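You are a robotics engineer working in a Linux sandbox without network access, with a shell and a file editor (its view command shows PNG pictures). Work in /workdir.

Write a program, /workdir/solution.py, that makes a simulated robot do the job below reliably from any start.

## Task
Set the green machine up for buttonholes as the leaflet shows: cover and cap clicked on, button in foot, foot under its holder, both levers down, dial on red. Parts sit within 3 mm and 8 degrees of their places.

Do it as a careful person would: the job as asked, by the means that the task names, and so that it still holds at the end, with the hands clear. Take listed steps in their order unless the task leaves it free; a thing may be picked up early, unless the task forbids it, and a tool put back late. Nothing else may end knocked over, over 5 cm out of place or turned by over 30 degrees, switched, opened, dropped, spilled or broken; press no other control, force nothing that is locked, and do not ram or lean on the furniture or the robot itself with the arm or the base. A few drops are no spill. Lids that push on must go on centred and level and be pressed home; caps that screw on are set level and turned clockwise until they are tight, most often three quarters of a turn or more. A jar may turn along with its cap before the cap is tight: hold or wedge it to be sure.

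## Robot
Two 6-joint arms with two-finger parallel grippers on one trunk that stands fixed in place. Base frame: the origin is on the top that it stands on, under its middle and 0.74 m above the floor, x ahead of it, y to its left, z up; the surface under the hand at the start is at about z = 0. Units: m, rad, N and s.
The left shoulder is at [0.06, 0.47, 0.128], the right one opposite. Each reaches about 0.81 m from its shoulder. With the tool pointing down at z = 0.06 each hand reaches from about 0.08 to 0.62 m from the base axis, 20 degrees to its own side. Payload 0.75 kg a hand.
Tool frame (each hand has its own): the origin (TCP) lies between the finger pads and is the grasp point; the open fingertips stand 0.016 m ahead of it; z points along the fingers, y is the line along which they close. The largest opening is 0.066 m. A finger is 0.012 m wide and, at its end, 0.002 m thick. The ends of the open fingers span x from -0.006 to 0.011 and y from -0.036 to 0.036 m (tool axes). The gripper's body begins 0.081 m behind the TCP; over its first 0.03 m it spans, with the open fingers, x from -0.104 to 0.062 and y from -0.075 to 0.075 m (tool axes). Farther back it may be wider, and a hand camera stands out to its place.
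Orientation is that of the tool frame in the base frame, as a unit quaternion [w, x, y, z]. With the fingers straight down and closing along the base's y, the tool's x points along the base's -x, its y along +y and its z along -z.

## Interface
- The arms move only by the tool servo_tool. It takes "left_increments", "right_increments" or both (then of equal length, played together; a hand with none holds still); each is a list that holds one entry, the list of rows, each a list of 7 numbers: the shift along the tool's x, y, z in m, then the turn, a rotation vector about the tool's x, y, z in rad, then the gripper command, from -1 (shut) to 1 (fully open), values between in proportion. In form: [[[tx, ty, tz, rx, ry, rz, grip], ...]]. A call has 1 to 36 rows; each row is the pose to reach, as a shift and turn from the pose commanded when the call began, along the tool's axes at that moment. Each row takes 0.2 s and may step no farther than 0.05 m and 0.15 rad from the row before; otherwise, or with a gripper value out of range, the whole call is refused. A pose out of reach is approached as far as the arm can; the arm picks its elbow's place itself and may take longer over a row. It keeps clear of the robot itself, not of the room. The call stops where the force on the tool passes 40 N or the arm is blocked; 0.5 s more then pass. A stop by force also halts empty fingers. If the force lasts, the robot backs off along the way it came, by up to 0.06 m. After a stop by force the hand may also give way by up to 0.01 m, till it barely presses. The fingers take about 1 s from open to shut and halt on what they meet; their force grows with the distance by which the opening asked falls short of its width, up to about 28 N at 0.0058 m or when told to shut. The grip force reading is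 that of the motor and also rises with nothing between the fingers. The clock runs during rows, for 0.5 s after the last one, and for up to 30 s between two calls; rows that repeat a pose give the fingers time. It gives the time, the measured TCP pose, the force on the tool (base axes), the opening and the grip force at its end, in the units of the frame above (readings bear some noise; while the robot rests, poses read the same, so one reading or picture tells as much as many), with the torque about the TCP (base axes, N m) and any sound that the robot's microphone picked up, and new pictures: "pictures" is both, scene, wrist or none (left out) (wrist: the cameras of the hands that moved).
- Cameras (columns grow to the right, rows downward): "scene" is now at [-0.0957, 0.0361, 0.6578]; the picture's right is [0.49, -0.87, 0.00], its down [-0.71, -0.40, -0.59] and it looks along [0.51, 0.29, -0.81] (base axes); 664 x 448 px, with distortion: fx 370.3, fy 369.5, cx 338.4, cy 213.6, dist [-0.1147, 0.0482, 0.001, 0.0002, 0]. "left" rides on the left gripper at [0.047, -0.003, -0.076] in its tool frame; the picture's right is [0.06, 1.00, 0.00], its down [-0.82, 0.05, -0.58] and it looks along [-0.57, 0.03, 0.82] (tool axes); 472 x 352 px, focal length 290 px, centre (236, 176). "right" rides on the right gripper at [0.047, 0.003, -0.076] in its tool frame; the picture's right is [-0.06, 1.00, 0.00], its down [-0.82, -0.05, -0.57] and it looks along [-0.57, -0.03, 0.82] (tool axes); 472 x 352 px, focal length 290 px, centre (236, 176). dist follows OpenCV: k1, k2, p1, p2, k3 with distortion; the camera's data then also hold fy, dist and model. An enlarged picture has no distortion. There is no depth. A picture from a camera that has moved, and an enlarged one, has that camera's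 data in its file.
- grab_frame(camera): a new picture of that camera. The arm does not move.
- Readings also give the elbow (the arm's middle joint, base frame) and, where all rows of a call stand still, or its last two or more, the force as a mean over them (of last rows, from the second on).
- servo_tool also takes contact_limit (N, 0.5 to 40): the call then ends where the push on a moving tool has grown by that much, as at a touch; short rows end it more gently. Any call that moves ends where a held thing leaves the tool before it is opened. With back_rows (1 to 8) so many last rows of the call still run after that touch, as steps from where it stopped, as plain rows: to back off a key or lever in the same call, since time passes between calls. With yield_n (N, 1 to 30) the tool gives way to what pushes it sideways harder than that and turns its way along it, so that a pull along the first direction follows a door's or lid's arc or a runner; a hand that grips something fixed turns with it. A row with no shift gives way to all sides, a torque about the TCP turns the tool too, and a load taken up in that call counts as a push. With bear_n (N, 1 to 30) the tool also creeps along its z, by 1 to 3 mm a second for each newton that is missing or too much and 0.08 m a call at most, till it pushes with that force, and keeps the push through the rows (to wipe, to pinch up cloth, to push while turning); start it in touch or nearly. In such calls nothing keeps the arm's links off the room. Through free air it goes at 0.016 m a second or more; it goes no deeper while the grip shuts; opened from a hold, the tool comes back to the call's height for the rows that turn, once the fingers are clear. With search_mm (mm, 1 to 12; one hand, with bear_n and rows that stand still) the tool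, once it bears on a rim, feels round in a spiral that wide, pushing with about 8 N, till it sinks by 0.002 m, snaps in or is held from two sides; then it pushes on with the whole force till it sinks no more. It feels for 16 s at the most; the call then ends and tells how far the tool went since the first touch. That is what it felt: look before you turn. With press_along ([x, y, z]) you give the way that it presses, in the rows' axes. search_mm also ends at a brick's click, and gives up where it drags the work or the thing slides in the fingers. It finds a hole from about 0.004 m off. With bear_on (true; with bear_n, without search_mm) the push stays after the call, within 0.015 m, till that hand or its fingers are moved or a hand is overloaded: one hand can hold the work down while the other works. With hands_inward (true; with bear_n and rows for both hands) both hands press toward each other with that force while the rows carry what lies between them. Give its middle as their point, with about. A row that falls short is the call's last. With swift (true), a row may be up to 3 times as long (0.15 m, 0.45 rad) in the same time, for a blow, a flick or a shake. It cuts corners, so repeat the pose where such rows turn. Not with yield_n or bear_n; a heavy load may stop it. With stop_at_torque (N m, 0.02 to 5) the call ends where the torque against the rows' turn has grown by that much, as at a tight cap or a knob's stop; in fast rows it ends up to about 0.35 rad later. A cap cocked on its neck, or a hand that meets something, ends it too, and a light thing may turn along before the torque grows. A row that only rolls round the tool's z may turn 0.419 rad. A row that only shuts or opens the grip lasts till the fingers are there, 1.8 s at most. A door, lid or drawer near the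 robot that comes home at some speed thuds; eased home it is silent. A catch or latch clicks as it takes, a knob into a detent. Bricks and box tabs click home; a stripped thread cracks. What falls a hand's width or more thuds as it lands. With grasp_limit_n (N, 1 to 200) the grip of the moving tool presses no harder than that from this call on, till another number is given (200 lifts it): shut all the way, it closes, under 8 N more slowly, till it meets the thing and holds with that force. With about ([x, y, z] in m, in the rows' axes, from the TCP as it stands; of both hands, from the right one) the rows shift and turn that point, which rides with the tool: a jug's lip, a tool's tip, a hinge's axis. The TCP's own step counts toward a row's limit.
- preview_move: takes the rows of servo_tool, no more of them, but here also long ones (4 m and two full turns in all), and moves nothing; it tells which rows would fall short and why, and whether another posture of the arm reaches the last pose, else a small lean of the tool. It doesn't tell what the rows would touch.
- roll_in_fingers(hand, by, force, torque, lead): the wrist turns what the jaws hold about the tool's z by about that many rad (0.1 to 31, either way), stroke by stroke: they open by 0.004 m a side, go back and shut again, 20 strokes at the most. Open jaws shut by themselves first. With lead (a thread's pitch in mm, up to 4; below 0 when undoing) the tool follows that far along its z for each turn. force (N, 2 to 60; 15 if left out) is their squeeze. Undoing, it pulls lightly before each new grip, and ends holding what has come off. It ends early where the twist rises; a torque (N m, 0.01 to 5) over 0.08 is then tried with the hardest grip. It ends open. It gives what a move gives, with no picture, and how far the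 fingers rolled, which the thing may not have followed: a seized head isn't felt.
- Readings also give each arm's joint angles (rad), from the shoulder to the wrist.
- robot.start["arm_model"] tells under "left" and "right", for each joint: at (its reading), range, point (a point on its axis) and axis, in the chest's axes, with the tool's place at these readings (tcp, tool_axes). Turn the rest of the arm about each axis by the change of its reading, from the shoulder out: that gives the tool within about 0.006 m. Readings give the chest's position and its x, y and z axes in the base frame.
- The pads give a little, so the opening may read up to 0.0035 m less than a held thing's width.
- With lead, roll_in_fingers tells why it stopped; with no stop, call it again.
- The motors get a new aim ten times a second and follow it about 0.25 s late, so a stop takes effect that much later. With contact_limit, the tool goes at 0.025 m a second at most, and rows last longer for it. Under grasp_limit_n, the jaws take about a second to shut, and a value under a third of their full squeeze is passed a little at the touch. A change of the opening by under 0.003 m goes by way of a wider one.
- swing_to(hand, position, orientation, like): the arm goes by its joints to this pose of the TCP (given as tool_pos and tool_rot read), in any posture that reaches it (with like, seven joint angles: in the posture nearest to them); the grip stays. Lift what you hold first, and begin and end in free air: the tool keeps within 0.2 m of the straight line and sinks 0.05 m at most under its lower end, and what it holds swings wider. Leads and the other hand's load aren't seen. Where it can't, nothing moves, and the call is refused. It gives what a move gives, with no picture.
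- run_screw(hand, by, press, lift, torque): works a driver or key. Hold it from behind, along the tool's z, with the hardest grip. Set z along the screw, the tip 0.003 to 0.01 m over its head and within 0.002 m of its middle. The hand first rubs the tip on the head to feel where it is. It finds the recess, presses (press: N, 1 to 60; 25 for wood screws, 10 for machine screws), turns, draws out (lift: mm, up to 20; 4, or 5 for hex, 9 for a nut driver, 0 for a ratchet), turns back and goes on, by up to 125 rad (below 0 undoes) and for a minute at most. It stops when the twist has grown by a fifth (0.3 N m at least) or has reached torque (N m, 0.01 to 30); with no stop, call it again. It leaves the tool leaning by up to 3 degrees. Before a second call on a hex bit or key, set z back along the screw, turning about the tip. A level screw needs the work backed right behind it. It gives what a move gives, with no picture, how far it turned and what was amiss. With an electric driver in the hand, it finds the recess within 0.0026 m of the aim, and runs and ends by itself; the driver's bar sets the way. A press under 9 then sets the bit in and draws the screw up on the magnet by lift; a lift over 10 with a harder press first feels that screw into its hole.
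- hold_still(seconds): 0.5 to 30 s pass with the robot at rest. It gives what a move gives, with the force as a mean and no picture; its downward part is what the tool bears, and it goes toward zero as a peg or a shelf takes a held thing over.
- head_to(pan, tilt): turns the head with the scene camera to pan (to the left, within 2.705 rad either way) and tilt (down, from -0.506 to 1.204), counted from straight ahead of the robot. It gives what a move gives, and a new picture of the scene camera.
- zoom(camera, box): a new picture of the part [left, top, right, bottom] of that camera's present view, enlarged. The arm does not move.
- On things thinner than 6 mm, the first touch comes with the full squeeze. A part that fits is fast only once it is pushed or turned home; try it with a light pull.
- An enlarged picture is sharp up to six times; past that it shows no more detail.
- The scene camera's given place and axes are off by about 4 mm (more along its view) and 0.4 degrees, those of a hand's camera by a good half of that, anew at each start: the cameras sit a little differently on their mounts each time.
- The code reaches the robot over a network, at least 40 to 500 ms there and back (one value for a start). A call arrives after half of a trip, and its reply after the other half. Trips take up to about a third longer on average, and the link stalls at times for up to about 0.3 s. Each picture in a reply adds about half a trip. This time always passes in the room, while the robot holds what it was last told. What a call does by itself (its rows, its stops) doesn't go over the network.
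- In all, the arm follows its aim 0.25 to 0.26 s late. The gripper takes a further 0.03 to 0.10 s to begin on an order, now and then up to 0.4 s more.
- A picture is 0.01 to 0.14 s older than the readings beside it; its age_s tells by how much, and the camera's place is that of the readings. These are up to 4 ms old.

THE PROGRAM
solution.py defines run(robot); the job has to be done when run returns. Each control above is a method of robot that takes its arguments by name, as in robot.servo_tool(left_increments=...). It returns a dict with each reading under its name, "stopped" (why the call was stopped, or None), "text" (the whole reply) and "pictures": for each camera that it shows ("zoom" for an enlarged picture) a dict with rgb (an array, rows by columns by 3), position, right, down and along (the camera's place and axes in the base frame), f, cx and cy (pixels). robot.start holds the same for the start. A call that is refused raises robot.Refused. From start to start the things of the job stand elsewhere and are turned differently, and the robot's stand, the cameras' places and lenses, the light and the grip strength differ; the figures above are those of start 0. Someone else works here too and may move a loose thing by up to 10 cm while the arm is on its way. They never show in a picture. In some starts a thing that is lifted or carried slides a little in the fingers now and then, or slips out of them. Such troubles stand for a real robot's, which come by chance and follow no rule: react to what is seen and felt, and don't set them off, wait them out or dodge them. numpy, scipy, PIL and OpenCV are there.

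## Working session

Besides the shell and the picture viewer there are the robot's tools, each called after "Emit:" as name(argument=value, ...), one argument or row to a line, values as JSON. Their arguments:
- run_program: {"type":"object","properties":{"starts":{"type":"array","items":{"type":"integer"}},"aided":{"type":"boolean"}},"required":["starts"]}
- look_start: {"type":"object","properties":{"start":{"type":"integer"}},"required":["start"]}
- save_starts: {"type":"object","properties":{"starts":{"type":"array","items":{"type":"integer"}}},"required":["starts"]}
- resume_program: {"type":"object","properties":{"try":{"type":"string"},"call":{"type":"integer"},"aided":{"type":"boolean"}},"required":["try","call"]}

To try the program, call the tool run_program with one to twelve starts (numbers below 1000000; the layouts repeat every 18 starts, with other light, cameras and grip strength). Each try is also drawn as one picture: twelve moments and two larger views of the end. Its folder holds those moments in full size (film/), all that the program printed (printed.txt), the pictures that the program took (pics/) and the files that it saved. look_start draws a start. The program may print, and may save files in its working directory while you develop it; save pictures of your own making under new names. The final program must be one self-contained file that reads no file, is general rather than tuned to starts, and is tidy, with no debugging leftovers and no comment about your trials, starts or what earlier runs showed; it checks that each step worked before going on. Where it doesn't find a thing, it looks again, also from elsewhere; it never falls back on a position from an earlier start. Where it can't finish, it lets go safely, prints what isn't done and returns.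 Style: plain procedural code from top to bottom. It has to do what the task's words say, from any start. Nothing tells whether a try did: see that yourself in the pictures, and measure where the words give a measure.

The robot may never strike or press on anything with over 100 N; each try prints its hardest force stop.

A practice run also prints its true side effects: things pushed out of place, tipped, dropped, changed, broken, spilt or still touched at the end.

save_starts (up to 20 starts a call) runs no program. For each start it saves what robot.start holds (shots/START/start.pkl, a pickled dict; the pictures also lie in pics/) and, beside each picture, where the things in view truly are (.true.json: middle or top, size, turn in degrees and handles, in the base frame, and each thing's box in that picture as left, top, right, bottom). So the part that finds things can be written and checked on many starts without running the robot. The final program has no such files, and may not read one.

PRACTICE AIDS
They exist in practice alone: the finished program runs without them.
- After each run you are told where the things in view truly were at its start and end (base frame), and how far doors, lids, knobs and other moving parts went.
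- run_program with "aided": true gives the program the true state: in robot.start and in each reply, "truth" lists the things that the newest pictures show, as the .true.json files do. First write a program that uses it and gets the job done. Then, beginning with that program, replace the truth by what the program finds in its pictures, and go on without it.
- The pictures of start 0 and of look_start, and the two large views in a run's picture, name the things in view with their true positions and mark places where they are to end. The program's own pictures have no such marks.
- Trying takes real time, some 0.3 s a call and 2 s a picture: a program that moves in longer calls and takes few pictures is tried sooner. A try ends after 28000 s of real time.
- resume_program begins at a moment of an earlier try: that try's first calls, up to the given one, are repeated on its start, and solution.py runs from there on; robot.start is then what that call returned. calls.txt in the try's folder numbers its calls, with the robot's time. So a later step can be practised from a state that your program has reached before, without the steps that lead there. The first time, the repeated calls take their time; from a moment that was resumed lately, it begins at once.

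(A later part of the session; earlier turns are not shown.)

```bash
cd /workdir; cat src/a_geom.py src/b_edges.py src/c_kin.py
```

```text
"""Sets the green sewing machine up for buttonholes, in the order of its leaflet.

Every thing is known by a small model of its edges. Fitting these models to the pictures tells
where the things are, where the hand truly is and how a part lies in the fingers.
Shapes are given in mm, all else in m and rad; poses are 4 x 4 matrices.
"""
import cv2
import numpy as np
from scipy.spatial.transform import Rotation

MM = 0.001
DEG = np.pi / 180
X, Y, Z = np.eye(3)


# ---------------------------------------------------------------- poses

def unit(v):
    v = np.asarray(v, float)
    return v / np.maximum(np.linalg.norm(v, axis=-1, keepdims=True), 1e-12)


def pose(place=(0, 0, 0), turn=(0, 0, 0)):
    """The pose with this place and this turn (a matrix or a rotation vector)."""
    turn = np.asarray(turn, float)
    T = np.eye(4)
    T[:3, :3] = turn if turn.ndim == 2 else cv2.Rodrigues(turn)[0]
    T[:3, 3] = place
    return T


def inv(T):
    return pose(-T[:3, :3].T @ T[:3, 3], T[:3, :3].T)


def apply(T, points):
    return np.asarray(points, float) @ T[:3, :3].T + T[:3, 3]


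def turn_of(T):
    return Rotation.from_matrix(T[:3, :3]).as_rotvec()


def yaw_of(T):
    return np.arctan2(T[1, 0] - T[0, 1], T[0, 0] + T[1, 1])


def wrap(angle):
    return (angle + np.pi) % (2 * np.pi) - np.pi


def shifted(T, by):
    return pose(by) @ T


def turned(T, by, about):
    return pose(about, by) @ pose(-np.asarray(about)) @ T


def tool_axes(heading, lean=0.0):
    """Fingers down, the hand's camera facing heading, the fingertips leant that way by lean."""
    return (pose(turn=Z * heading) @ pose(turn=-Y * lean))[:3, :3] @ np.diag([-1.0, 1.0, -1.0])


# ---------------------------------------------------------------- edge models
# A row of a model: point, tangent, direction to the inside, outward normal of the face that has
# to be seen (or 0), the change of colour from outside to inside (or 0: any), radius of a limb.

ANY = (0, 0, 0)
DARK = (-0.58, -0.58, -0.58)
LIGHT = (0.58, 0.58, 0.58)
RED = (0.75, -0.55, -0.35)
CREAM = (0.95, -0.1, 0.1)
BLUE = (-0.7, 0.0, 0.7)
YELLOW = (0.3, 0.1, -0.9)
LABEL = (-0.2, -0.8, 0.55)


def edge_rows(points, tangents, inside, face, tone, limb=0.0):
    n = len(points)
    columns = [np.asarray(points) * MM, unit(tangents), unit(inside), face, tone]
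    return np.column_stack([np.broadcast_to(c, (n, 3)) for c in columns] + [np.full(n, limb * MM)])


def line(a, b, inside, face=Z, tone=ANY, step=2.5):
    a, b = np.array(a, float), np.array(b, float)
    n = max(2, int(np.linalg.norm(b - a) / step))
    return edge_rows(a + np.outer((np.arange(n) + 0.5) / n, b - a), b - a, inside, face, tone)


def circle(centre, radius, tone=ANY, face=Z, span=(0, 360), n=None):
    """A level circle; with face 'out' or 'in' it is seen only where its wall faces the camera."""
    n = n or int(np.clip(radius * 3.5, 14, 56) * (span[1] - span[0]) / 360 + 1)
    a = (span[0] + (np.arange(n) + 0.5) / n * (span[1] - span[0])) * DEG
    out = np.column_stack([np.cos(a), np.sin(a), 0 * a])
    if isinstance(face, str):
        face = out if face == 'out' else -out
    return edge_rows(np.asarray(centre) + radius * out, np.cross(Z, out), -out, face, tone)


def rectangle(low, high, tone=ANY, corner=0.5, step=2.5, face=None):
    """The sides of a rectangle that is level or faces the robot, less its corners."""
    low, high = np.array(low, float), np.array(high, float)
    flat = int(np.argmin(high - low))
    face = (Z if flat == 2 else -X) if face is None else face
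    rows = []
    for along in {0, 1, 2} - {flat}:
        across = 3 - flat - along
        for at, sign in ((low, 1), (high, -1)):
            a, b = at.copy(), at.copy()
            a[along], b[along] = low[along] + corner, high[along] - corner
            rows.append(line(a, b, sign * np.eye(3)[across], face, tone, step))
    return np.vstack(rows)


def limbs(centre, low, high, radius, tone=ANY, step=2.5):
    """The two outlines of an upright cylinder."""
    n = max(2, int((high - low) / step))
    points = [(*centre, z) for z in low + (np.arange(n) + 0.5) / n * (high - low)]
    return np.vstack([edge_rows(points, Z, X, ANY, tone, side * radius) for side in (1, -1)])


def moved(edges, T):
    edges = edges.copy()
    edges[:, 0:3] = apply(T, edges[:, 0:3])
    for k in (3, 6, 9):
        edges[:, k:k + 3] = edges[:, k:k + 3] @ T[:3, :3].T
    return edges


def disc(centre, radius, tone=ANY, span=(0, 360)):
    """A circle that faces the robot; its angles count from the top."""
    return moved(circle((0, 0, 0), radius, tone, span=span), pose(np.array(centre) * MM, -Y * np.pi / 2))


def box(x, y, z):
    return np.array([[x[0], y[0], z[0]], [x[1], y[1], z[1]]], float) * MM


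def drum(radius, low, high, centre=(0, 0)):
    return np.array([*centre, radius, low, high], float) * MM


def model(edges, boxes=(), drums=()):
    """Edges, with the boxes and upright cylinders that make up the thing's bulk."""
    return {'edges': np.vstack(edges), 'boxes': list(boxes), 'drums': list(drums)}


def hidden(shape, points, eye):
    """Which points the shape hides from the eye, all in the shape's own frame."""
    ray = eye - points
    ray[np.abs(ray) < 1e-9] = 1e-9
    skin, least = 0.6 * MM, 1.5 * MM / np.linalg.norm(ray, axis=1)
    out = np.zeros(len(points), bool)
    for low, high in shape['boxes']:
        a, b = (low + skin - points) / ray, (high - skin - points) / ray
        out |= np.minimum(np.maximum(a, b).min(1), 1) - np.maximum(np.minimum(a, b).max(1), 0) > least
    for cx, cy, radius, low, high in shape['drums']:
        off = points[:, :2] - (cx, cy)
        square = (ray[:, :2] ** 2).sum(1)
        middle = -(off * ray[:, :2]).sum(1) / square
        half = np.sqrt(np.maximum(middle ** 2 - ((off ** 2).sum(1) - (radius - skin) ** 2) / square, 0))
        a, b = (low + skin - points[:, 2]) / ray[:, 2], (high - skin - points[:, 2]) / ray[:, 2]
        enter = np.maximum(np.maximum(middle - half, np.minimum(a, b)), 0)
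        out |= np.minimum(np.minimum(middle + half, np.maximum(a, b)), 1) - enter > least
    return out


# ---------------------------------------------------------------- fitting models to pictures
# A view holds a picture, its lens, the camera's pose and the things that may stand in the way.

WAYS, RIM = 24, 64


def make_view(picture, camera):
    rgb, f, centre = picture['rgb'], picture['f'], np.array([picture['cx'], picture['cy']]) - 0.5
    if picture.get('dist') is not None:
        lens, plain = (np.array([[f, 0, centre[0]], [0, fy, centre[1]], [0, 0, 1]]) for fy in (picture['fy'], f))
        rgb = cv2.undistort(rgb, lens, np.array(picture['dist'], float), None, plain)
    return {'rgb': rgb, 'log': np.log(rgb.astype(np.float32) + 24), 'camera': camera, 'f': f, 'centre': centre,
            'screens': [], 'mask': None, 'cache': {}}


def camera_of(picture):
    axes = np.column_stack([picture['right'], picture['down'], picture['along']])
    return pose(picture['position'], Rotation.from_matrix(axes).as_matrix())


def project(view, points):
    d = apply(inv(view['camera']), points)
    return view['centre'] + view['f'] * d[..., :2] / np.maximum(d[..., 2:], 1e-3)


def on_level(view, pixels, height):
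    """The points at this height that the pixels show."""
    flat = (np.asarray(pixels, float) - view['centre']) / view['f']
    ray = np.concatenate([flat, np.ones_like(flat[..., :1])], -1) @ view['camera'][:3, :3].T
    eye = view['camera'][:3, 3]
    return eye + ray * ((height - eye[2]) / np.minimum(ray[..., 2:], -1e-6))


def in_sight(view, pixels, margin=3):
    h, w = view['rgb'].shape[:2]
    ok = ((pixels > margin) & (pixels < (w - 1 - margin, h - 1 - margin))).all(1)
    if view['mask'] is not None:
        ok[ok] = view['mask'][pixels[ok, 1].astype(int), pixels[ok, 0].astype(int)] == 0
    return ok


def outline(view, shape, T, margin=3):
    """The edge points that the view should show: in space, in the picture, their normals, their tones."""
    e = shape['edges']
    eye = apply(inv(T), view['camera'][:3, 3])
    points, inside = e[:, 0:3].copy(), e[:, 6:9].copy()
    limb = e[:, 15] != 0
    side = unit(np.cross(e[limb, 3:6], eye - points[limb])) * e[limb, 15:]
    points[limb] += side
    inside[limb] = -unit(side)
    facing = (e[:, 9:12] * unit(eye - points)).sum(1)
    ok = ((facing > 0.12) | ~e[:, 9:12].any(1)) & ~hidden(shape, points, eye)
    world = apply(T, points)
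    for other, place in view['screens']:
        if other is not shape:
            ok &= ~hidden(other, apply(inv(place), world), apply(inv(place), view['camera'][:3, 3]))
    pixels = project(view, world)
    along = unit(project(view, apply(T, points + 1e-4 * e[:, 3:6])) - pixels)
    normals = along[:, ::-1] * (1, -1)
    normals *= np.where(((project(view, apply(T, points + 1e-4 * inside)) - pixels) * normals).sum(1) < 0, -1, 1)[:, None]
    ok &= in_sight(view, pixels, margin) & (apply(inv(view['camera']), world)[:, 2] > 0.02)
    return world[ok], pixels[ok], normals[ok], e[ok, 12:15]


def slopes(view, shrink):
    """The picture's colour gradients, at a fraction of its size."""
    if shrink not in view['cache']:
        image = cv2.GaussianBlur(view['log'], (0, 0), 0.9 * shrink)[::shrink, ::shrink]
        view['cache'][shrink] = [cv2.Sobel(image, cv2.CV_32F, *d, scale=0.125) for d in ((1, 0), (0, 1))]
    return view['cache'][shrink]


def strength(across, along, tone):
    """How much of an edge of that tone the gradients across and along it show."""
    any_tone = ~tone.any(-1)
    plain = np.sqrt((across ** 2).sum(-1))
    return (np.where(any_tone, 0.8 * plain, (across * tone).sum(-1))
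            - 0.7 * np.sqrt((along ** 2).sum(-1)) * np.where(any_tone, 1.0, 0.6))


def response(view, shrink, way, tone):
    """Where the picture has an edge of that tone whose normal points that many steps round; with a blank rim."""
    key = (shrink, way if any(tone) else way % (WAYS // 2), tone)
    if key not in view['cache']:
        gx, gy = slopes(view, shrink)
        a, b = np.float32([np.cos(way * 2 * np.pi / WAYS), np.sin(way * 2 * np.pi / WAYS)])
        s = np.maximum(strength(gx * a + gy * b, gy * a - gx * b, np.float32(tone)), 0).astype(np.float32)
        if view['mask'] is not None:
            s[view['mask'][::shrink, ::shrink] > 0] = 0
        view['cache'][key] = np.pad((255 * s / (s + 0.035)).astype(np.uint8), RIM + 1)
    return view['cache'][key]


def shift_scores(view, shape, T, reach, shrink):
    """How well the outline matches when it is shifted by up to reach pixels."""
    _, pixels, normals, tones = outline(view, shape, T)
    n = min(int(np.ceil(reach / shrink)), RIM)
    total = np.zeros((2 * n + 1, 2 * n + 1), np.uint16)
    if len(pixels) < 8:
        return total.astype(np.float32)
    chosen = np.linspace(0, len(pixels) - 1, min(len(pixels), 160)).astype(int)
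    corners = np.round(pixels[chosen] / shrink).astype(int) + RIM + 1 - n
    ways = np.round(np.arctan2(normals[chosen, 1], normals[chosen, 0]) / (2 * np.pi) * WAYS).astype(int) % WAYS
    for (u, v), way, tone in zip(corners.tolist(), ways.tolist(), tones[chosen].tolist()):
        total += response(view, shrink, way, tuple(tone))[v:v + 2 * n + 1, u:u + 2 * n + 1]
    return total / np.float32(255 * len(chosen))


def nearest_edges(view, pixels, normals, tones, reach):
    """The way from each point along its normal to the best edge, and how clear that edge is."""
    steps = np.arange(-reach - 1, reach + 1.01, 0.5, dtype=np.float32)
    grid = (pixels[:, None] + steps[None, :, None] * normals[:, None]).astype(np.float32)
    gx, gy = (cv2.remap(g, grid[..., 0], grid[..., 1], cv2.INTER_CUBIC) for g in slopes(view, 1))
    a, b = normals[:, 0, None, None], normals[:, 1, None, None]
    s = strength(gx * a + gy * b, gy * a - gx * b, tones[:, None])
    peak = (s[:, 1:-1] >= s[:, :-2]) & (s[:, 1:-1] >= s[:, 2:]) & (s[:, 1:-1] > 0)
    clear = np.where(peak, s[:, 1:-1] / (np.abs(s[:, 1:-1]) + 0.025), 0)
    best = np.argmax(clear * np.exp(-0.5 * (steps[1:-1] / reach) ** 2), 1)
    i = np.arange(len(best))
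    before, at, after = s[i, best], s[i, best + 1], s[i, best + 2]
    way = steps[best + 1] + 0.25 * np.clip((after - before) / np.maximum(2 * at - before - after, 1e-6), -1, 1)
    return way, clear[i, best]


def freedoms(about, shift, turn, axes=np.eye(3)):
    """Ways in which a pose may be off: columns of shift and turn, one standard deviation each."""
    shift, turn = np.broadcast_to(shift, 3), np.broadcast_to(turn, 3)
    columns = [np.r_[a * s, 0, 0, 0] for a, s in zip(axes.T, shift) if s]
    columns += [np.r_[np.cross(about, a), a] * t for a, t in zip(axes.T, turn) if t]
    return np.array(columns).reshape(-1, 6).T


def pixel_motion(view, world, free):
    """How the pixels of these points move with each freedom."""
    moves = free[:3].T[None] + np.cross(free[3:].T[None], world[:, None])
    moves = moves @ view['camera'][:3, :3]
    d = apply(inv(view['camera']), world)[:, None]
    return view['f'] * (moves[..., :2] - moves[..., 2:] * d[..., :2] / d[..., 2:]) / d[..., 2:]


def displaced(T, twist):
    """The pose after a small motion, which is carried out about the pose's own origin."""
    place = T[:3, 3]
    return shifted(turned(T, twist[3:], place), twist[:3] + np.cross(twist[3:], place))


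def refine(views, shape, T, free, start=None, reaches=(6, 4, 3, 2, 2)):
    """Draws the model onto the edges near it. Gives its pose, the share of its edges that were met, how far
    it went along each freedom, and the covariance of that."""
    x = np.zeros(free.shape[1]) if start is None else start.copy()
    met, normal_matrix = 0.0, np.eye(len(x))
    for reach in reaches:
        rows, ways, clears = [], [], []
        for view in views:
            world, pixels, normals, tones = outline(view, shape, displaced(T, free @ x))
            if len(world):
                way, clear = nearest_edges(view, pixels, normals, tones, reach)
                rows.append((pixel_motion(view, world, free) * normals[:, None]).sum(-1))
                ways.append(way)
                clears.append(clear)
        if sum(map(len, ways)) < 10:
            return T, 0.0, 0 * x, np.eye(len(x))
        J, way, clear = np.vstack(rows), np.concatenate(ways), np.concatenate(clears)
        step = np.zeros(len(x))
        for scale in (reach / 2, reach / 3, reach / 4, reach / 4):
            weight = clear ** 2 / (1 + ((way - J @ step) / scale) ** 2) ** 2 / max(1.0, reach / 2) ** 2
            normal_matrix = (J.T * weight) @ J + np.eye(len(x))
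            step = np.linalg.solve(normal_matrix, (J.T * weight) @ way - x)
        x += step
        met = float(np.mean(np.minimum(clear / 0.45, 1) * np.exp(-0.5 * ((way - J @ step) / 0.9) ** 2)))
    return displaced(T, free @ x), met, x, np.linalg.inv(normal_matrix)


def fit(view, shape, T, free, reach, guesses=None, tries=3):
    """Seeks the model within reach pixels of its pose, or of several guesses at it, and refines the best finds.
    A guess is a pose and a start among the freedoms."""
    shrink = int(np.clip(round(reach / 14), 1, 4))
    finds = []
    for guess, start in guesses or [(T, np.zeros(free.shape[1]))]:
        scores = shift_scores(view, shape, displaced(guess, free @ start), reach, shrink)
        tops = (scores == cv2.dilate(scores, np.ones((5, 5)))) & (scores > 0.85 * scores.max())
        for v, u in np.argwhere(tops):
            finds.append((-scores[v, u], len(finds), guess, start, (np.array([u, v]) - len(scores) // 2) * shrink))
    best = (T, 0.0, np.zeros(free.shape[1]), np.eye(free.shape[1]))
    for _, _, guess, start, shift in sorted(finds)[:tries]:
        middle = outline(view, shape, displaced(guess, free @ start))[0].mean(0, keepdims=True)
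        motion = pixel_motion(view, middle, free)[0]
        start = start + motion @ np.linalg.solve(motion.T @ motion + 0.01 * np.eye(2), shift)
        found = refine([view], shape, guess, free, start, (3 + 2 * shrink, 3 + shrink, 4, 3, 3, 2, 2))
        best = max(best, found, key=lambda f: f[1])
    return best


def spread(view, shape, T, free, most=15):
    """Starts among the freedoms that cover the changes of the outline's form, which no shift makes up for."""
    world = outline(view, shape, T)[0]
    starts = [np.zeros(free.shape[1])]
    if len(world) >= 8:
        motion = pixel_motion(view, world, free)
        form = (motion - motion.mean(0)).transpose(0, 2, 1).reshape(-1, free.shape[1]) / np.sqrt(len(world))
        _, sizes, ways = np.linalg.svd(form, full_matrices=False)
        for size, way in zip(sizes[:2], ways):
            n = min(int(size * 2 / 3.5), 2)
            starts = [s + way * k * 4.0 / (2 * n + 1) for s in starts for k in range(-n, n + 1)]
    return [(T, s) for s in sorted(starts, key=np.linalg.norm)[:most]]


# ---------------------------------------------------------------- the arms' geometry

UPPER_ARM, FOREARM, HAND, ELBOW_SET = 0.30585, 0.3, 0.1997, 0.1959
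JOINT_LOW = np.array([-3.054, -1.815, 0.30, -3.054, -1.832, -3.054])
JOINT_HIGH = np.array([3.054, 1.221, 3.106, 3.054, 2.199, 3.054])
SHOULDER = {'left': np.array([0.06, 0.47, 0.128]), 'right': np.array([0.06, -0.47, 0.128])}
MIRROR = {'left': np.array([-1, 1, 1, -1, 1, -1]), 'right': np.ones(6)}
OTHER = {'left': 'right', 'right': 'left'}


def links(hand, q):
    """The frames of the six joints (each turns about its z or y) and, last, of the tool.
    Two more numbers after the angles shift the whole arm along x and y."""
    frames = [pose(SHOULDER[hand] + np.r_[q[6:], 0, 0, 0][:3], Z * q[0])]
    elbow = UPPER_ARM * np.array([np.sin(ELBOW_SET), 0, np.cos(ELBOW_SET)])
    for place, turn in ((0, Y * q[1]), (elbow, Y * q[2]), (0, Z * q[3]), (Z * FOREARM, Y * q[4]), (0, Z * q[5])):
        frames.append(frames[-1] @ pose(place, turn))
    return frames + [frames[-1] @ pose(Z * HAND)]


def joint_twists(hand, q):
    """How the tool moves with each joint: columns of shift (at the base's origin) and turn."""
    frames = links(hand, q)[:6]
    axes = [frame[:3, k] for frame, k in zip(frames, (2, 1, 1, 2, 1, 2))]
    return np.array([np.r_[np.cross(frame[:3, 3], axis), axis] for frame, axis in zip(frames, axes)]).T


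def joints_for(hand, T):
    """The joint angles for a tool pose, elbow up and wrist bent forward; None if it is too far."""
    wrist = T[:3, 3] - HAND * T[:3, 2] - SHOULDER[hand]
    out, far = np.hypot(wrist[0], wrist[1]), np.linalg.norm(wrist)
    cosine = (far ** 2 - UPPER_ARM ** 2 - FOREARM ** 2) / (2 * UPPER_ARM * FOREARM)
    if abs(cosine) > 1:
        return None
    bend = np.arccos(cosine)
    upper = np.arctan2(out, wrist[2]) - np.arctan2(FOREARM * np.sin(bend), UPPER_ARM + FOREARM * cosine)
    q = [np.arctan2(wrist[1], wrist[0]), upper - ELBOW_SET, bend + ELBOW_SET]
    R = (pose(turn=Z * q[0]) @ pose(turn=Y * (q[1] + q[2])))[:3, :3].T @ T[:3, :3]
    return np.array(q + [np.arctan2(R[1, 2], R[0, 2]), np.arccos(np.clip(R[2, 2], -1, 1)), np.arctan2(R[2, 1], -R[2, 0])])
```

```bash
cd /workdir; cat src/d_parts.py src/e_machine.py src/f_survey.py
```

```text
# ---------------------------------------------------------------- the loose things
# Each has its origin under its middle and is turned as it sits on the machine, whose front faces -x.

def opposite(tone):
    return tuple(-c for c in tone)


def around(count, distance, height, first=0):
    return [(distance * np.cos(a), distance * np.sin(a), height) for a in first * DEG + np.arange(count) * 2 * np.pi / count]


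def foot_edges():
    edges = [rectangle((-65.3, -10.5, 9), (-49.1, 10.5, 9), ANY, 1.5),
             circle((49.5, 0, 6.8), 10.4, span=(-48, 48)), circle((49.5, 0, 6.8), 10.4, span=(132, 228)),
             rectangle((-4, 10.5, 9), (0, 15, 9), step=1.5), rectangle((14, 10.5, 9), (18, 15, 9), step=1.5),
             line((-34.7, -2.5, 5), (-34.7, 2.5, 5), X, Z, LIGHT, 1), line((-33.3, -2.5, 5), (-33.3, 2.5, 5), -X, Z, LIGHT, 1)]
    for x, half, z, inside, face in ((65.5, 10, 6.8, -X, Z), (33.6, 10, 6.8, X, Z), (65.5, 10, 0, -X, X), (-65.3, 10, 0, X, -X),
                                     (13.7, 7, 2.9, X, Z), (-24.3, 7, 1.1, -X, Z), (-43.4, 7, 1.1, X, Z)):
        edges.append(line((x, -half, z), (x, half, z), inside, face))
    for side in (Y, -Y):
        for x0, x1, y, z, inside, face in ((-63, 64, 10.5, 0, -side, side), (-46, 31, 10.5, 4.45, -side, Z),
                                           (-46, 31, 7.5, 4.45, side, Z), (-22, 13, 7.5, 0, side, -side),
                                           (34, 42, 10.5, 6.8, -side, Z), (57, 65, 10.5, 6.8, -side, Z)):
            edges.append(line((x0, y * side[1], z), (x1, y * side[1], z), inside, face, step=3.5))
    return edges


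SHAPES = {
    'basket': model([circle((0, 0, 14), 17.25), circle((0, 0, 14), 12.2), circle((0, 0, 12.6), 10.7),
                     circle((0, 0, 0.5), 17.5, DARK, 'out'), limbs((0, 0), 1, 13, 17.5, DARK),
                     circle((0, -20.2, 5.3), 1.9, LIGHT), rectangle((-3.5, -22.8, 5.3), (3.5, -15, 5.3), step=1)],
                    [box((-3.5, 3.5), (-22.8, -17), (0, 5.3))], [drum(17.5, 0, 14)]),
    'bobbin': model([circle((0, 0, 12), 10), circle((0, 0, 12), 3.15, DARK), circle((0, 0, 0), 10, ANY, 'out'),
                     limbs((0, 0), 1.5, 10.5, 9.4, RED, 1.5)] + [circle(c, 1.95, RED, n=8) for c in around(6, 6.73, 12, 30)],
                    drums=[drum(10, 0, 12)]),
    'cover': model([rectangle((-21.7, -32.6, 2.5), (21.7, 32.6, 2.5), ANY, 1),
                    rectangle((-19.1, -13.1, 11), (-13.4, 13.1, 11), ANY, 1, 1.5),
                    line((-19.1, -13, 2.5), (-19.1, 13, 2.5), X, -X), line((-13.4, -13, 2.5), (-13.4, 13, 2.5), -X, X)],
                   [box((-19.1, -13.4), (-13.1, 13.1), (0, 11)), box((-21.7, 21.7), (-32.6, 32.6), (1.3, 2.5))]),
    'cam': model([circle((0, 0, 15), 17.7), circle((0, 0, 15), 5.4, DARK, span=(-125, 125)), circle((0, 0, 5), 17.7, ANY, 'out'),
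                  line((-3.3, -3.5, 15), (-3.3, 3.5, 15), X, Z, DARK, 1),
                  rectangle((-13.55, -7.95, 15), (-7.6, 7.95, 15), LABEL, 0.3, 1.5),
                  rectangle((-11.3, -5.65, 15), (-9.9, 5.65, 15), opposite(LABEL), 0.1, 2)]
                 + [circle((0, 0, 5), radius, YELLOW, span=(a + middle - 7, a + middle + 7), n=3)
                    for a in range(0, 360, 40) for radius, middle in ((24, 0), (21.6, 20))],
                 drums=[drum(17.7, 0, 15), drum(24, 0, 5)]),
    'spindle': model([circle((0, 0, 20.6), 13), circle((0, 0, 12.5), 13, ANY, 'out'), limbs((0, 0), 13, 20, 13, ANY, 1.5),
                      limbs((0, 0), 24, 88, 2.7), circle((0, 0, 90), 1.8), limbs((0, 0), 1, 11, 3.8, ANY, 1.5)],
                     drums=[drum(13, 12.5, 20.6), drum(2.7, 20, 90), drum(3.8, 0, 13)]),
    'felt': model([circle((0, 0, 4), 14), circle((0, 0, 4), 3.5, DARK), circle((0, 0, 0), 14, ANY, 'out')],
                  drums=[drum(14, 0, 4)]),
    'reel': model([circle((0, 0, 54), 14.95), circle((0, 0, 54), 12.8, RED), circle((0, 0, 54), 5.4, opposite(RED)),
                   circle((0, 0, 52.9), 3.45, DARK), limbs((0, 0), 4, 50, 14.6, RED), circle((0, 0, 0), 15, ANY, 'out'),
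                   circle((0, 0, 2.2), 14.6, ANY, 'out')], drums=[drum(15, 0, 54)]),
    'cap': model([circle((0, 0, 2.8), 14.1), circle((0, 0, 0), 14.1, ANY, 'out'), circle((0, 0, 15), 7.5),
                  circle((0, 0, 15), 3, DARK), limbs((0, 0), 4, 14, 8.1, ANY, 1.5)],
                 drums=[drum(8.1, 0, 15), drum(14.1, 0, 2.8)]),
    'foot': model(foot_edges(), [box((-65.5, -49), (-10.5, 10.5), (0, 9)), box((-49, 34), (7.5, 10.5), (0, 4.5)),
                                 box((-49, 34), (-10.5, -7.5), (0, 4.5)), box((33.6, 39), (-10.5, 10.5), (0, 6.8)),
                                 box((60, 65.5), (-10.5, 10.5), (0, 6.8)), box((13.7, 65.5), (-10.5, 10.5), (0, 2.9)),
                                 box((-4, 0), (10.5, 15), (0, 9)), box((14, 18), (10.5, 15), (0, 9))]),
    'button': model([circle((0, 0, 3), 9.95, BLUE), circle((0, 0, 5), 8)]
                    + [circle(c, 0.9, DARK, n=6) for c in around(4, 3.1, 4, 45)], drums=[drum(10, 0, 4.5)]),
    'rest': model([rectangle((-22, -90, 5.6), (22, 90, 5.6), DARK, 2, 5), rectangle((-14.5, 47.5, 20), (14.5, 76, 20), ANY, 1),
                   circle((0, 62, 20), 4.3, DARK)],
                  [box((-22, 22), (-90, 90), (0, 5.6)), box((-14.5, 14.5), (47.5, 76), (0, 20)),
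                   box((-16.2, 16.2), (-4.5, 4.5), (0, 14)), box((-16.2, 16.2), (-66.8, -57.8), (0, 14))]),
}


# ---------------------------------------------------------------- the machine
# Its origin is on the table under the middle of the well.

BED, FLOOR, TOP = 72.4, 55.5, 236.5
DIAL_AXIS, LIFTER_AXIS = np.array([-30.7, -194.1, 156]) * MM, np.array([22, -45, 151]) * MM
DIAL_TURN, LIFTER_TURN, TRIP_TRAVEL = 120 * DEG, 55 * DEG, 36 * MM

SHAPES['machine'] = model(
    [rectangle((-21.7, -32.8, BED), (21.7, 32.8, BED)), rectangle((-19.7, -30.8, BED - 2.7), (19.7, 30.8, BED - 2.7), DARK),
     circle((0, 0, 59.85), 20, LIGHT, span=(-70, 250)), circle((0, 0, 59.85), 17.8, DARK, span=(-70, 250)),
     circle((0, -27, 55.7), 1.9, LIGHT), rectangle((21.7, -33.1, BED), (65.2, 33.1, BED)),
     circle((57.1, -28.1, BED), 3), circle((57.1, 26, BED), 3),
     rectangle((12.7, -146.1, 182.2), (12.7, -46.1, 222.7), CREAM, 5, 4), rectangle((12.7, 1, 150.3), (12.7, 2.9, 226.7), DARK, 0.2, 4),
     rectangle((-11.3, -230.1, 104.1), (-11.3, -158.2, 204.7), CREAM, 6, 4), disc((7.2, -12.1, 196.4), 10),
     rectangle((-11.3, -224.2, 165.1), (-11.3, -218, 177.4), RED),
     circle((45.2, -96.1, TOP + 0.3), 24.86, CREAM), circle((45.2, -96.1, TOP + 10.2), 5, span=(-120, 120)),
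     circle((47, -190, TOP), 7.8), circle((47, -190, TOP), 4, DARK)]
    + [rectangle((26.1, y - 1, BED), (48, y + 1, BED), DARK) for y in (6.1, 2.05, -2.1, -6.15)],
    [box((-29, -21.7), (-243, 62), (0, BED)), box((21.7, 98), (-243, 62), (0, BED)),
     box((-29, 98), (32.8, 62), (0, BED)), box((-29, 98), (-243, -32.8), (0, BED)), box((-29, 98), (-40, 40), (0, FLOOR)),
     box((12.7, 82), (-236, 21), (172, TOP)), box((12.7, 82), (-45, 21), (142, TOP)), box((7.2, 13), (-21, -3), (187, 206)),
     box((-11.3, 82), (-236, -152), (BED, 220)), box((12, 82), (-262, -236), (150, 226)),
     box((29, 37), (-11, 4), (114, 142)), box((34, 45), (-2.5, 2.5), (83.5, 90)), box((43, 58), (-4, 15), (88, 108)),
     box((24, 46), (62, 80), (0, 6))],
    [drum(5, TOP, TOP + 10.2, (45.2, -96.1)), drum(0.8, 92, 114, (32.5, 0)), drum(3.5, 108, 142, (48.5, 2))])

SHAPES['dial'] = model([rectangle((0, -1.25, 6), (0, 1.25, 18.2), RED, 0.2, 1), rectangle((0, -3.7, -18.2), (0, 3.7, 18.2), ANY, 1, 3)],
                       [box((0, 14), (-5, 5), (-20, 20)), box((14, 19), (-19, 19), (-19, 19))])
SHAPES['lifter'] = model([line((-6.35, a, za), (-6.35, b, zb), inside, -X, CREAM) for a, za, b, zb, inside in (
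    (-3, 5.7, -29, 5.7, -Z), (-3, -3.6, -29, -3.6, Z), (-29, 5.7, -52.5, 9.8, -Z), (-29, -3.6, -54.5, 0.5, Z), (-54.5, 1.5, -53.5, 9, Y))],
    [box((-6.5, 7), (-30, 0), (-3.6, 5.7)), box((-6.5, 7), (-54.5, -30), (-2, 8.5))])
SHAPES['trip'] = model([rectangle((71.1, 14, 134.5), (85.3, 45.2, 134.5), ANY, 1.5), line((71.1, 16, 126.5), (71.1, 43, 126.5), Z, -X, RED),
                        line((73, 45.2, 126.5), (83, 45.2, 126.5), Z, Y, RED)],
                       [box((71, 85.3), (14, 45.2), (126.5, 134.5)), box((78, 83), (11, 16), (114, 127))])
SHAPES['leaflet'] = model([rectangle((0, -210, 2), (0, 210, 306), ANY, 3, 8, ANY)], [box((0, 20), (-210, 210), (0, 306))])
LEAFLET_SLANT = pose((-0.097, 0, 0), Y * 30 * DEG)


def control_pose(name, share):
    """A control's pose on the machine, that share of the way from its start to its end."""
    return {'dial': pose(DIAL_AXIS, X * DIAL_TURN * (share - 0.5)), 'lifter': pose(LIFTER_AXIS, X * LIFTER_TURN * share),
            'trip': pose(-Z * TRIP_TRAVEL * share)}[name]


# ---------------------------------------------------------------- finding things anywhere in a picture

PARTS = ['cam', 'bobbin', 'reel', 'button', 'felt', 'foot', 'basket', 'spindle', 'cap', 'cover']
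LEVEL = {'felt': 14 * MM, 'button': 14 * MM}
SYMMETRY = {'bobbin': 6, 'button': 4, 'spindle': 0, 'felt': 0, 'reel': 0, 'cap': 0}
SURE = {'foot': 0.62, 'spindle': 0.62, 'cover': 0.62, 'cap': 0.57, 'felt': 0.55, 'basket': 0.52}
SCAN_TURNS = {'cam': 18, 'bobbin': 2, 'foot': 90, 'cover': 48}
PATCHES = {'basket': (around(8, 14.7, 14), (-0.6, -0.17, 0.28)), 'bobbin': (around(6, 6.73, 12, 30), (-0.5, 0.5, 0.12)),
           'cover': ([(-16.2, y, 11) for y in (-9, -3, 3, 9)], (-0.3, -0.18, 0.3)),
           'cam': (around(12, 17.7, 10), (-0.3, 0.13, -0.62)), 'spindle': (around(8, 9, 20.6), (0.33, -0.15, 0.21)),
           'felt': (around(8, 9, 4), (-0.73, 0.42, 0.35)), 'reel': (around(8, 9, 54), (-0.45, 0.55, 0.11)),
           'cap': (around(8, 11.5, 2.8), (0.28, -0.14, 0.2)), 'button': (around(8, 6, 4.5), (-0.4, -0.3, 0.6)),
           'foot': ([(x, y, z) for x, z in ((-57, 9), (24, 2.9), (49, 2.9)) for y in (-4, 4)], (0.1, -0.2, 0.31))}


def level_freedoms(T, shift, turn):
    return freedoms(T[:3, 3], (shift, shift, 0), (0, 0, turn))


def lens(view):
    return np.array([[view['f'], 0, view['centre'][0]], [0, view['f'], view['centre'][1]], [0, 0, 1]])


def stitched(wide, tiles):
    """One large view out of enlarged parts of a view."""
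    f = tiles[0]['f']
    rims = np.vstack([(np.array([(0, 0), t['rgb'].shape[1::-1]]) - t['centre']) * f / t['f'] for t in tiles])
    centre, size = -rims.min(0), np.ptp(rims, axis=0).astype(int)
    rgb = np.zeros((size[1], size[0], 3), np.uint8)
    for view in [wide] + tiles[::-1]:
        change = lens({'f': f, 'centre': centre}) @ np.linalg.inv(lens(view))
        cv2.warpAffine(view['rgb'], change[:2], size, rgb, cv2.INTER_CUBIC, cv2.BORDER_TRANSPARENT)
    return make_view({'rgb': rgb, 'f': f, 'cx': centre[0] + 0.5, 'cy': centre[1] + 0.5}, wide['camera'])


def corners(shape):
    """The corner points of each of a shape's solids."""
    ring = np.array(around(12, 1, 0))
    return ([np.array(np.meshgrid(*b.T)).reshape(3, -1).T for b in shape['boxes']]
            + [np.vstack([ring * r + (x, y, z) for z in heights]) for x, y, r, *heights in shape['drums']] + shape.get('hulls', []))


def covered(view, things, grow=3):
    """The pixels that these things (pairs of shape and pose) take up."""
    mask = np.zeros(view['rgb'].shape[:2], np.uint8)
    for shape, T in things:
        for points in corners(shape):
            points = apply(T, points)
            if apply(inv(view['camera']), points)[:, 2].min() > 0.005:
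                cv2.fillConvexPoly(mask, cv2.convexHull(np.round(project(view, points)).astype(np.int32)), 1)
    return cv2.dilate(mask, np.ones((2 * grow + 1,) * 2, np.uint8))


def cropped(view, shape, T, margin):
    """The part of the view round a thing."""
    pixels = project(view, apply(T, shape['edges'][:, :3]))
    size = view['rgb'].shape[1::-1]
    low = np.clip(pixels.min(0) - margin, 0, np.subtract(size, 8)).astype(int)
    high = np.clip(pixels.max(0) + margin, low + 8, size).astype(int)
    part = np.s_[low[1]:high[1], low[0]:high[0]]
    return {**view, 'rgb': view['rgb'][part], 'log': view['log'][part], 'centre': view['centre'] - low, 'cache': {},
            'mask': None if view['mask'] is None else view['mask'][part]}


def shown(view, shape, T):
    """The share of the model's outline that lies in plain sight."""
    whole = outline({**view, 'screens': [], 'mask': None, 'f': 0.1, 'centre': np.array([4, 4.0])}, shape, T, 0)[0]
    return len(outline(view, shape, T)[0]) / max(len(whole), 1)


def colour_map(view, name):
    """How well each pixel's colour fits the part's, measured against the table's."""
    pixels = project(view, np.mgrid[0:0.5:0.015, -0.15:0.52:0.015, 0:1].reshape(3, -1).T)
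    pixels = np.round(pixels[in_sight(view, pixels)]).astype(int)
    table = np.median(view['log'][pixels[:, 1], pixels[:, 0]] if len(pixels) else view['log'][::9, ::9].reshape(-1, 3), 0)
    red, green, blue = cv2.split(cv2.GaussianBlur(view['log'], (0, 0), 0.8) - table)
    off = sum(((c - wanted) / tolerance) ** 2 for c, wanted, tolerance in
              zip((green, red - green, blue - green), PATCHES[name][1], (0.7, 0.28, 0.28)))
    return np.exp(-0.5 * off ** 2)


def patch_pixels(view, name, T):
    points = np.array(PATCHES[name][0]) * MM
    pixels = project(view, apply(T, points[~hidden(SHAPES[name], points, apply(inv(T), view['camera'][:3, 3]))]))
    return pixels[in_sight(view, pixels)]


def scan(view, name, colours, allowed):
    """Upright poses at which the part's outline and colour show in the view, with their scores."""
    level, count = LEVEL.get(name, 0.0), SCAN_TURNS.get(name, 1)
    cells = np.round(np.array(view['rgb'].shape[1::-1]) / 170).astype(int)
    size = view['rgb'].shape[1::-1] / cells
    colours = np.pad(cv2.dilate(colours, np.ones((3, 3)))[::2, ::2], RIM + 1)
    finds = []
    for middle in (np.array(list(np.ndindex(*cells))) + 0.5) * size:
        if not allowed(on_level(view, middle + size * (np.array(list(np.ndindex(5, 5))) - 2) / 4, level)).any():
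            continue
        for turn in np.arange(count) * 2 * np.pi / max(SYMMETRY.get(name, 1), 1) / count:
            T = pose(on_level(view, middle, level), Z * turn)
            scores = shift_scores(view, SHAPES[name], T, size.max() / 2 + 4, 2)
            n = len(scores)
            spots = np.round(patch_pixels(view, name, T) / 2).astype(int) + RIM + 1 - n // 2
            scores *= 0.2 + sum(colours[v:v + n, u:u + n] for u, v in spots) / max(len(spots), 1)
            if scores.max() < 0.02:
                break
            for _ in range(2):
                _, score, _, (u, v) = cv2.minMaxLoc(scores)
                finds.append((score, pose(on_level(view, middle + (np.array([u, v]) - n // 2) * 2, level), Z * turn)))
                cv2.circle(scores, (u, v), 8, 0, -1)
    return [find for find in sorted(finds, key=lambda find: -find[0]) if allowed(find[1][None, :3, 3])[0]]


def best_turn(view, shape, T, count):
    """The pose turned about its upright axis to where it fits best."""
    tries = [T @ pose(turn=Z * a) for a in np.arange(count) * 2 * np.pi / count]
    tries.sort(key=lambda turn: -shift_scores(view, shape, turn, 1, 1).max())
    return max((refine([view], shape, turn, level_freedoms(turn, 0.001, 0.06), None, (3, 2, 2))[:2] for turn in tries[:5]),
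               key=lambda find: find[1])


def on_table(places):
    return ((places[:, :2] > (-0.03, -0.2)) & (places[:, :2] < (0.62, 0.6))).all(1)


def seek(view, name, things, allowed=on_table):
    """Where a loose part stands, wherever that is in the view, and how well it fits."""
    shape, colours = SHAPES[name], colour_map(view, name)
    others = {other: T for other, T in things.items() if other != name}

    def free(places):
        ok = allowed(places)
        for other, T in others.items():
            if other in ('machine', 'leaflet', 'reel'):
                ok &= ~hidden(SHAPES[other], apply(inv(T), places + 0.01 * Z), apply(inv(T), view['camera'][:3, 3]))
            if other in PARTS and 'cover' not in (name, other):
                ok &= np.linalg.norm((places - T[:3, 3])[:, :2], axis=1) > 0.017
        return ok

    best, tried = (None, 0.0), []
    for _, T in scan(view, name, colours, free):
        if len(tried) < 6 and best[1] < 0.66 and sum(np.linalg.norm(T[:3, 3] - place) < 0.01 for place in tried) < 2:
            tried.append(T[:3, 3])
            part = {**cropped(view, shape, T, 30), 'screens': [(SHAPES[other], T) for other, T in others.items()]}
            T, met = fit(part, shape, T, level_freedoms(T, 0.005, 0.08 * (name in SCAN_TURNS)), 10, tries=2)[:2]
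            if SYMMETRY.get(name, 1) and met > 0.3:
                T, met = best_turn(part, shape, T, 2 if name in ('foot', 'cover') else 72)
            spots = np.round(patch_pixels(view, name, T)).astype(int)
            if len(spots):
                met *= np.sqrt(min(1, shown(part, shape, T) / 0.7) * np.percentile(colours[spots[:, 1], spots[:, 0]], 60))
                best = max(best, (T, met), key=lambda find: find[1])
    return best


def seek_fixture(view, name, xs, ys, slant=np.eye(4)):
    """Where the machine or the leaflet stands within these spans; both face the robot."""
    guesses = [pose((x, y, 0), Z * turn * DEG) @ slant
               for x in np.arange(*xs, 0.05) for y in np.arange(*ys, 0.05) for turn in range(-9, 10, 3)]
    guesses = [T for T in guesses if shown(view, SHAPES[name], T) > 0.55]
    guesses.sort(key=lambda T: -shift_scores(view, SHAPES[name], T, 16, 1).max())
    return max([fit(view, SHAPES[name], T, level_freedoms(T, 0.03, 0.04), 16, tries=2)[:2] for T in guesses[:8]] + [(None, 0.0)],
               key=lambda find: find[1])
```

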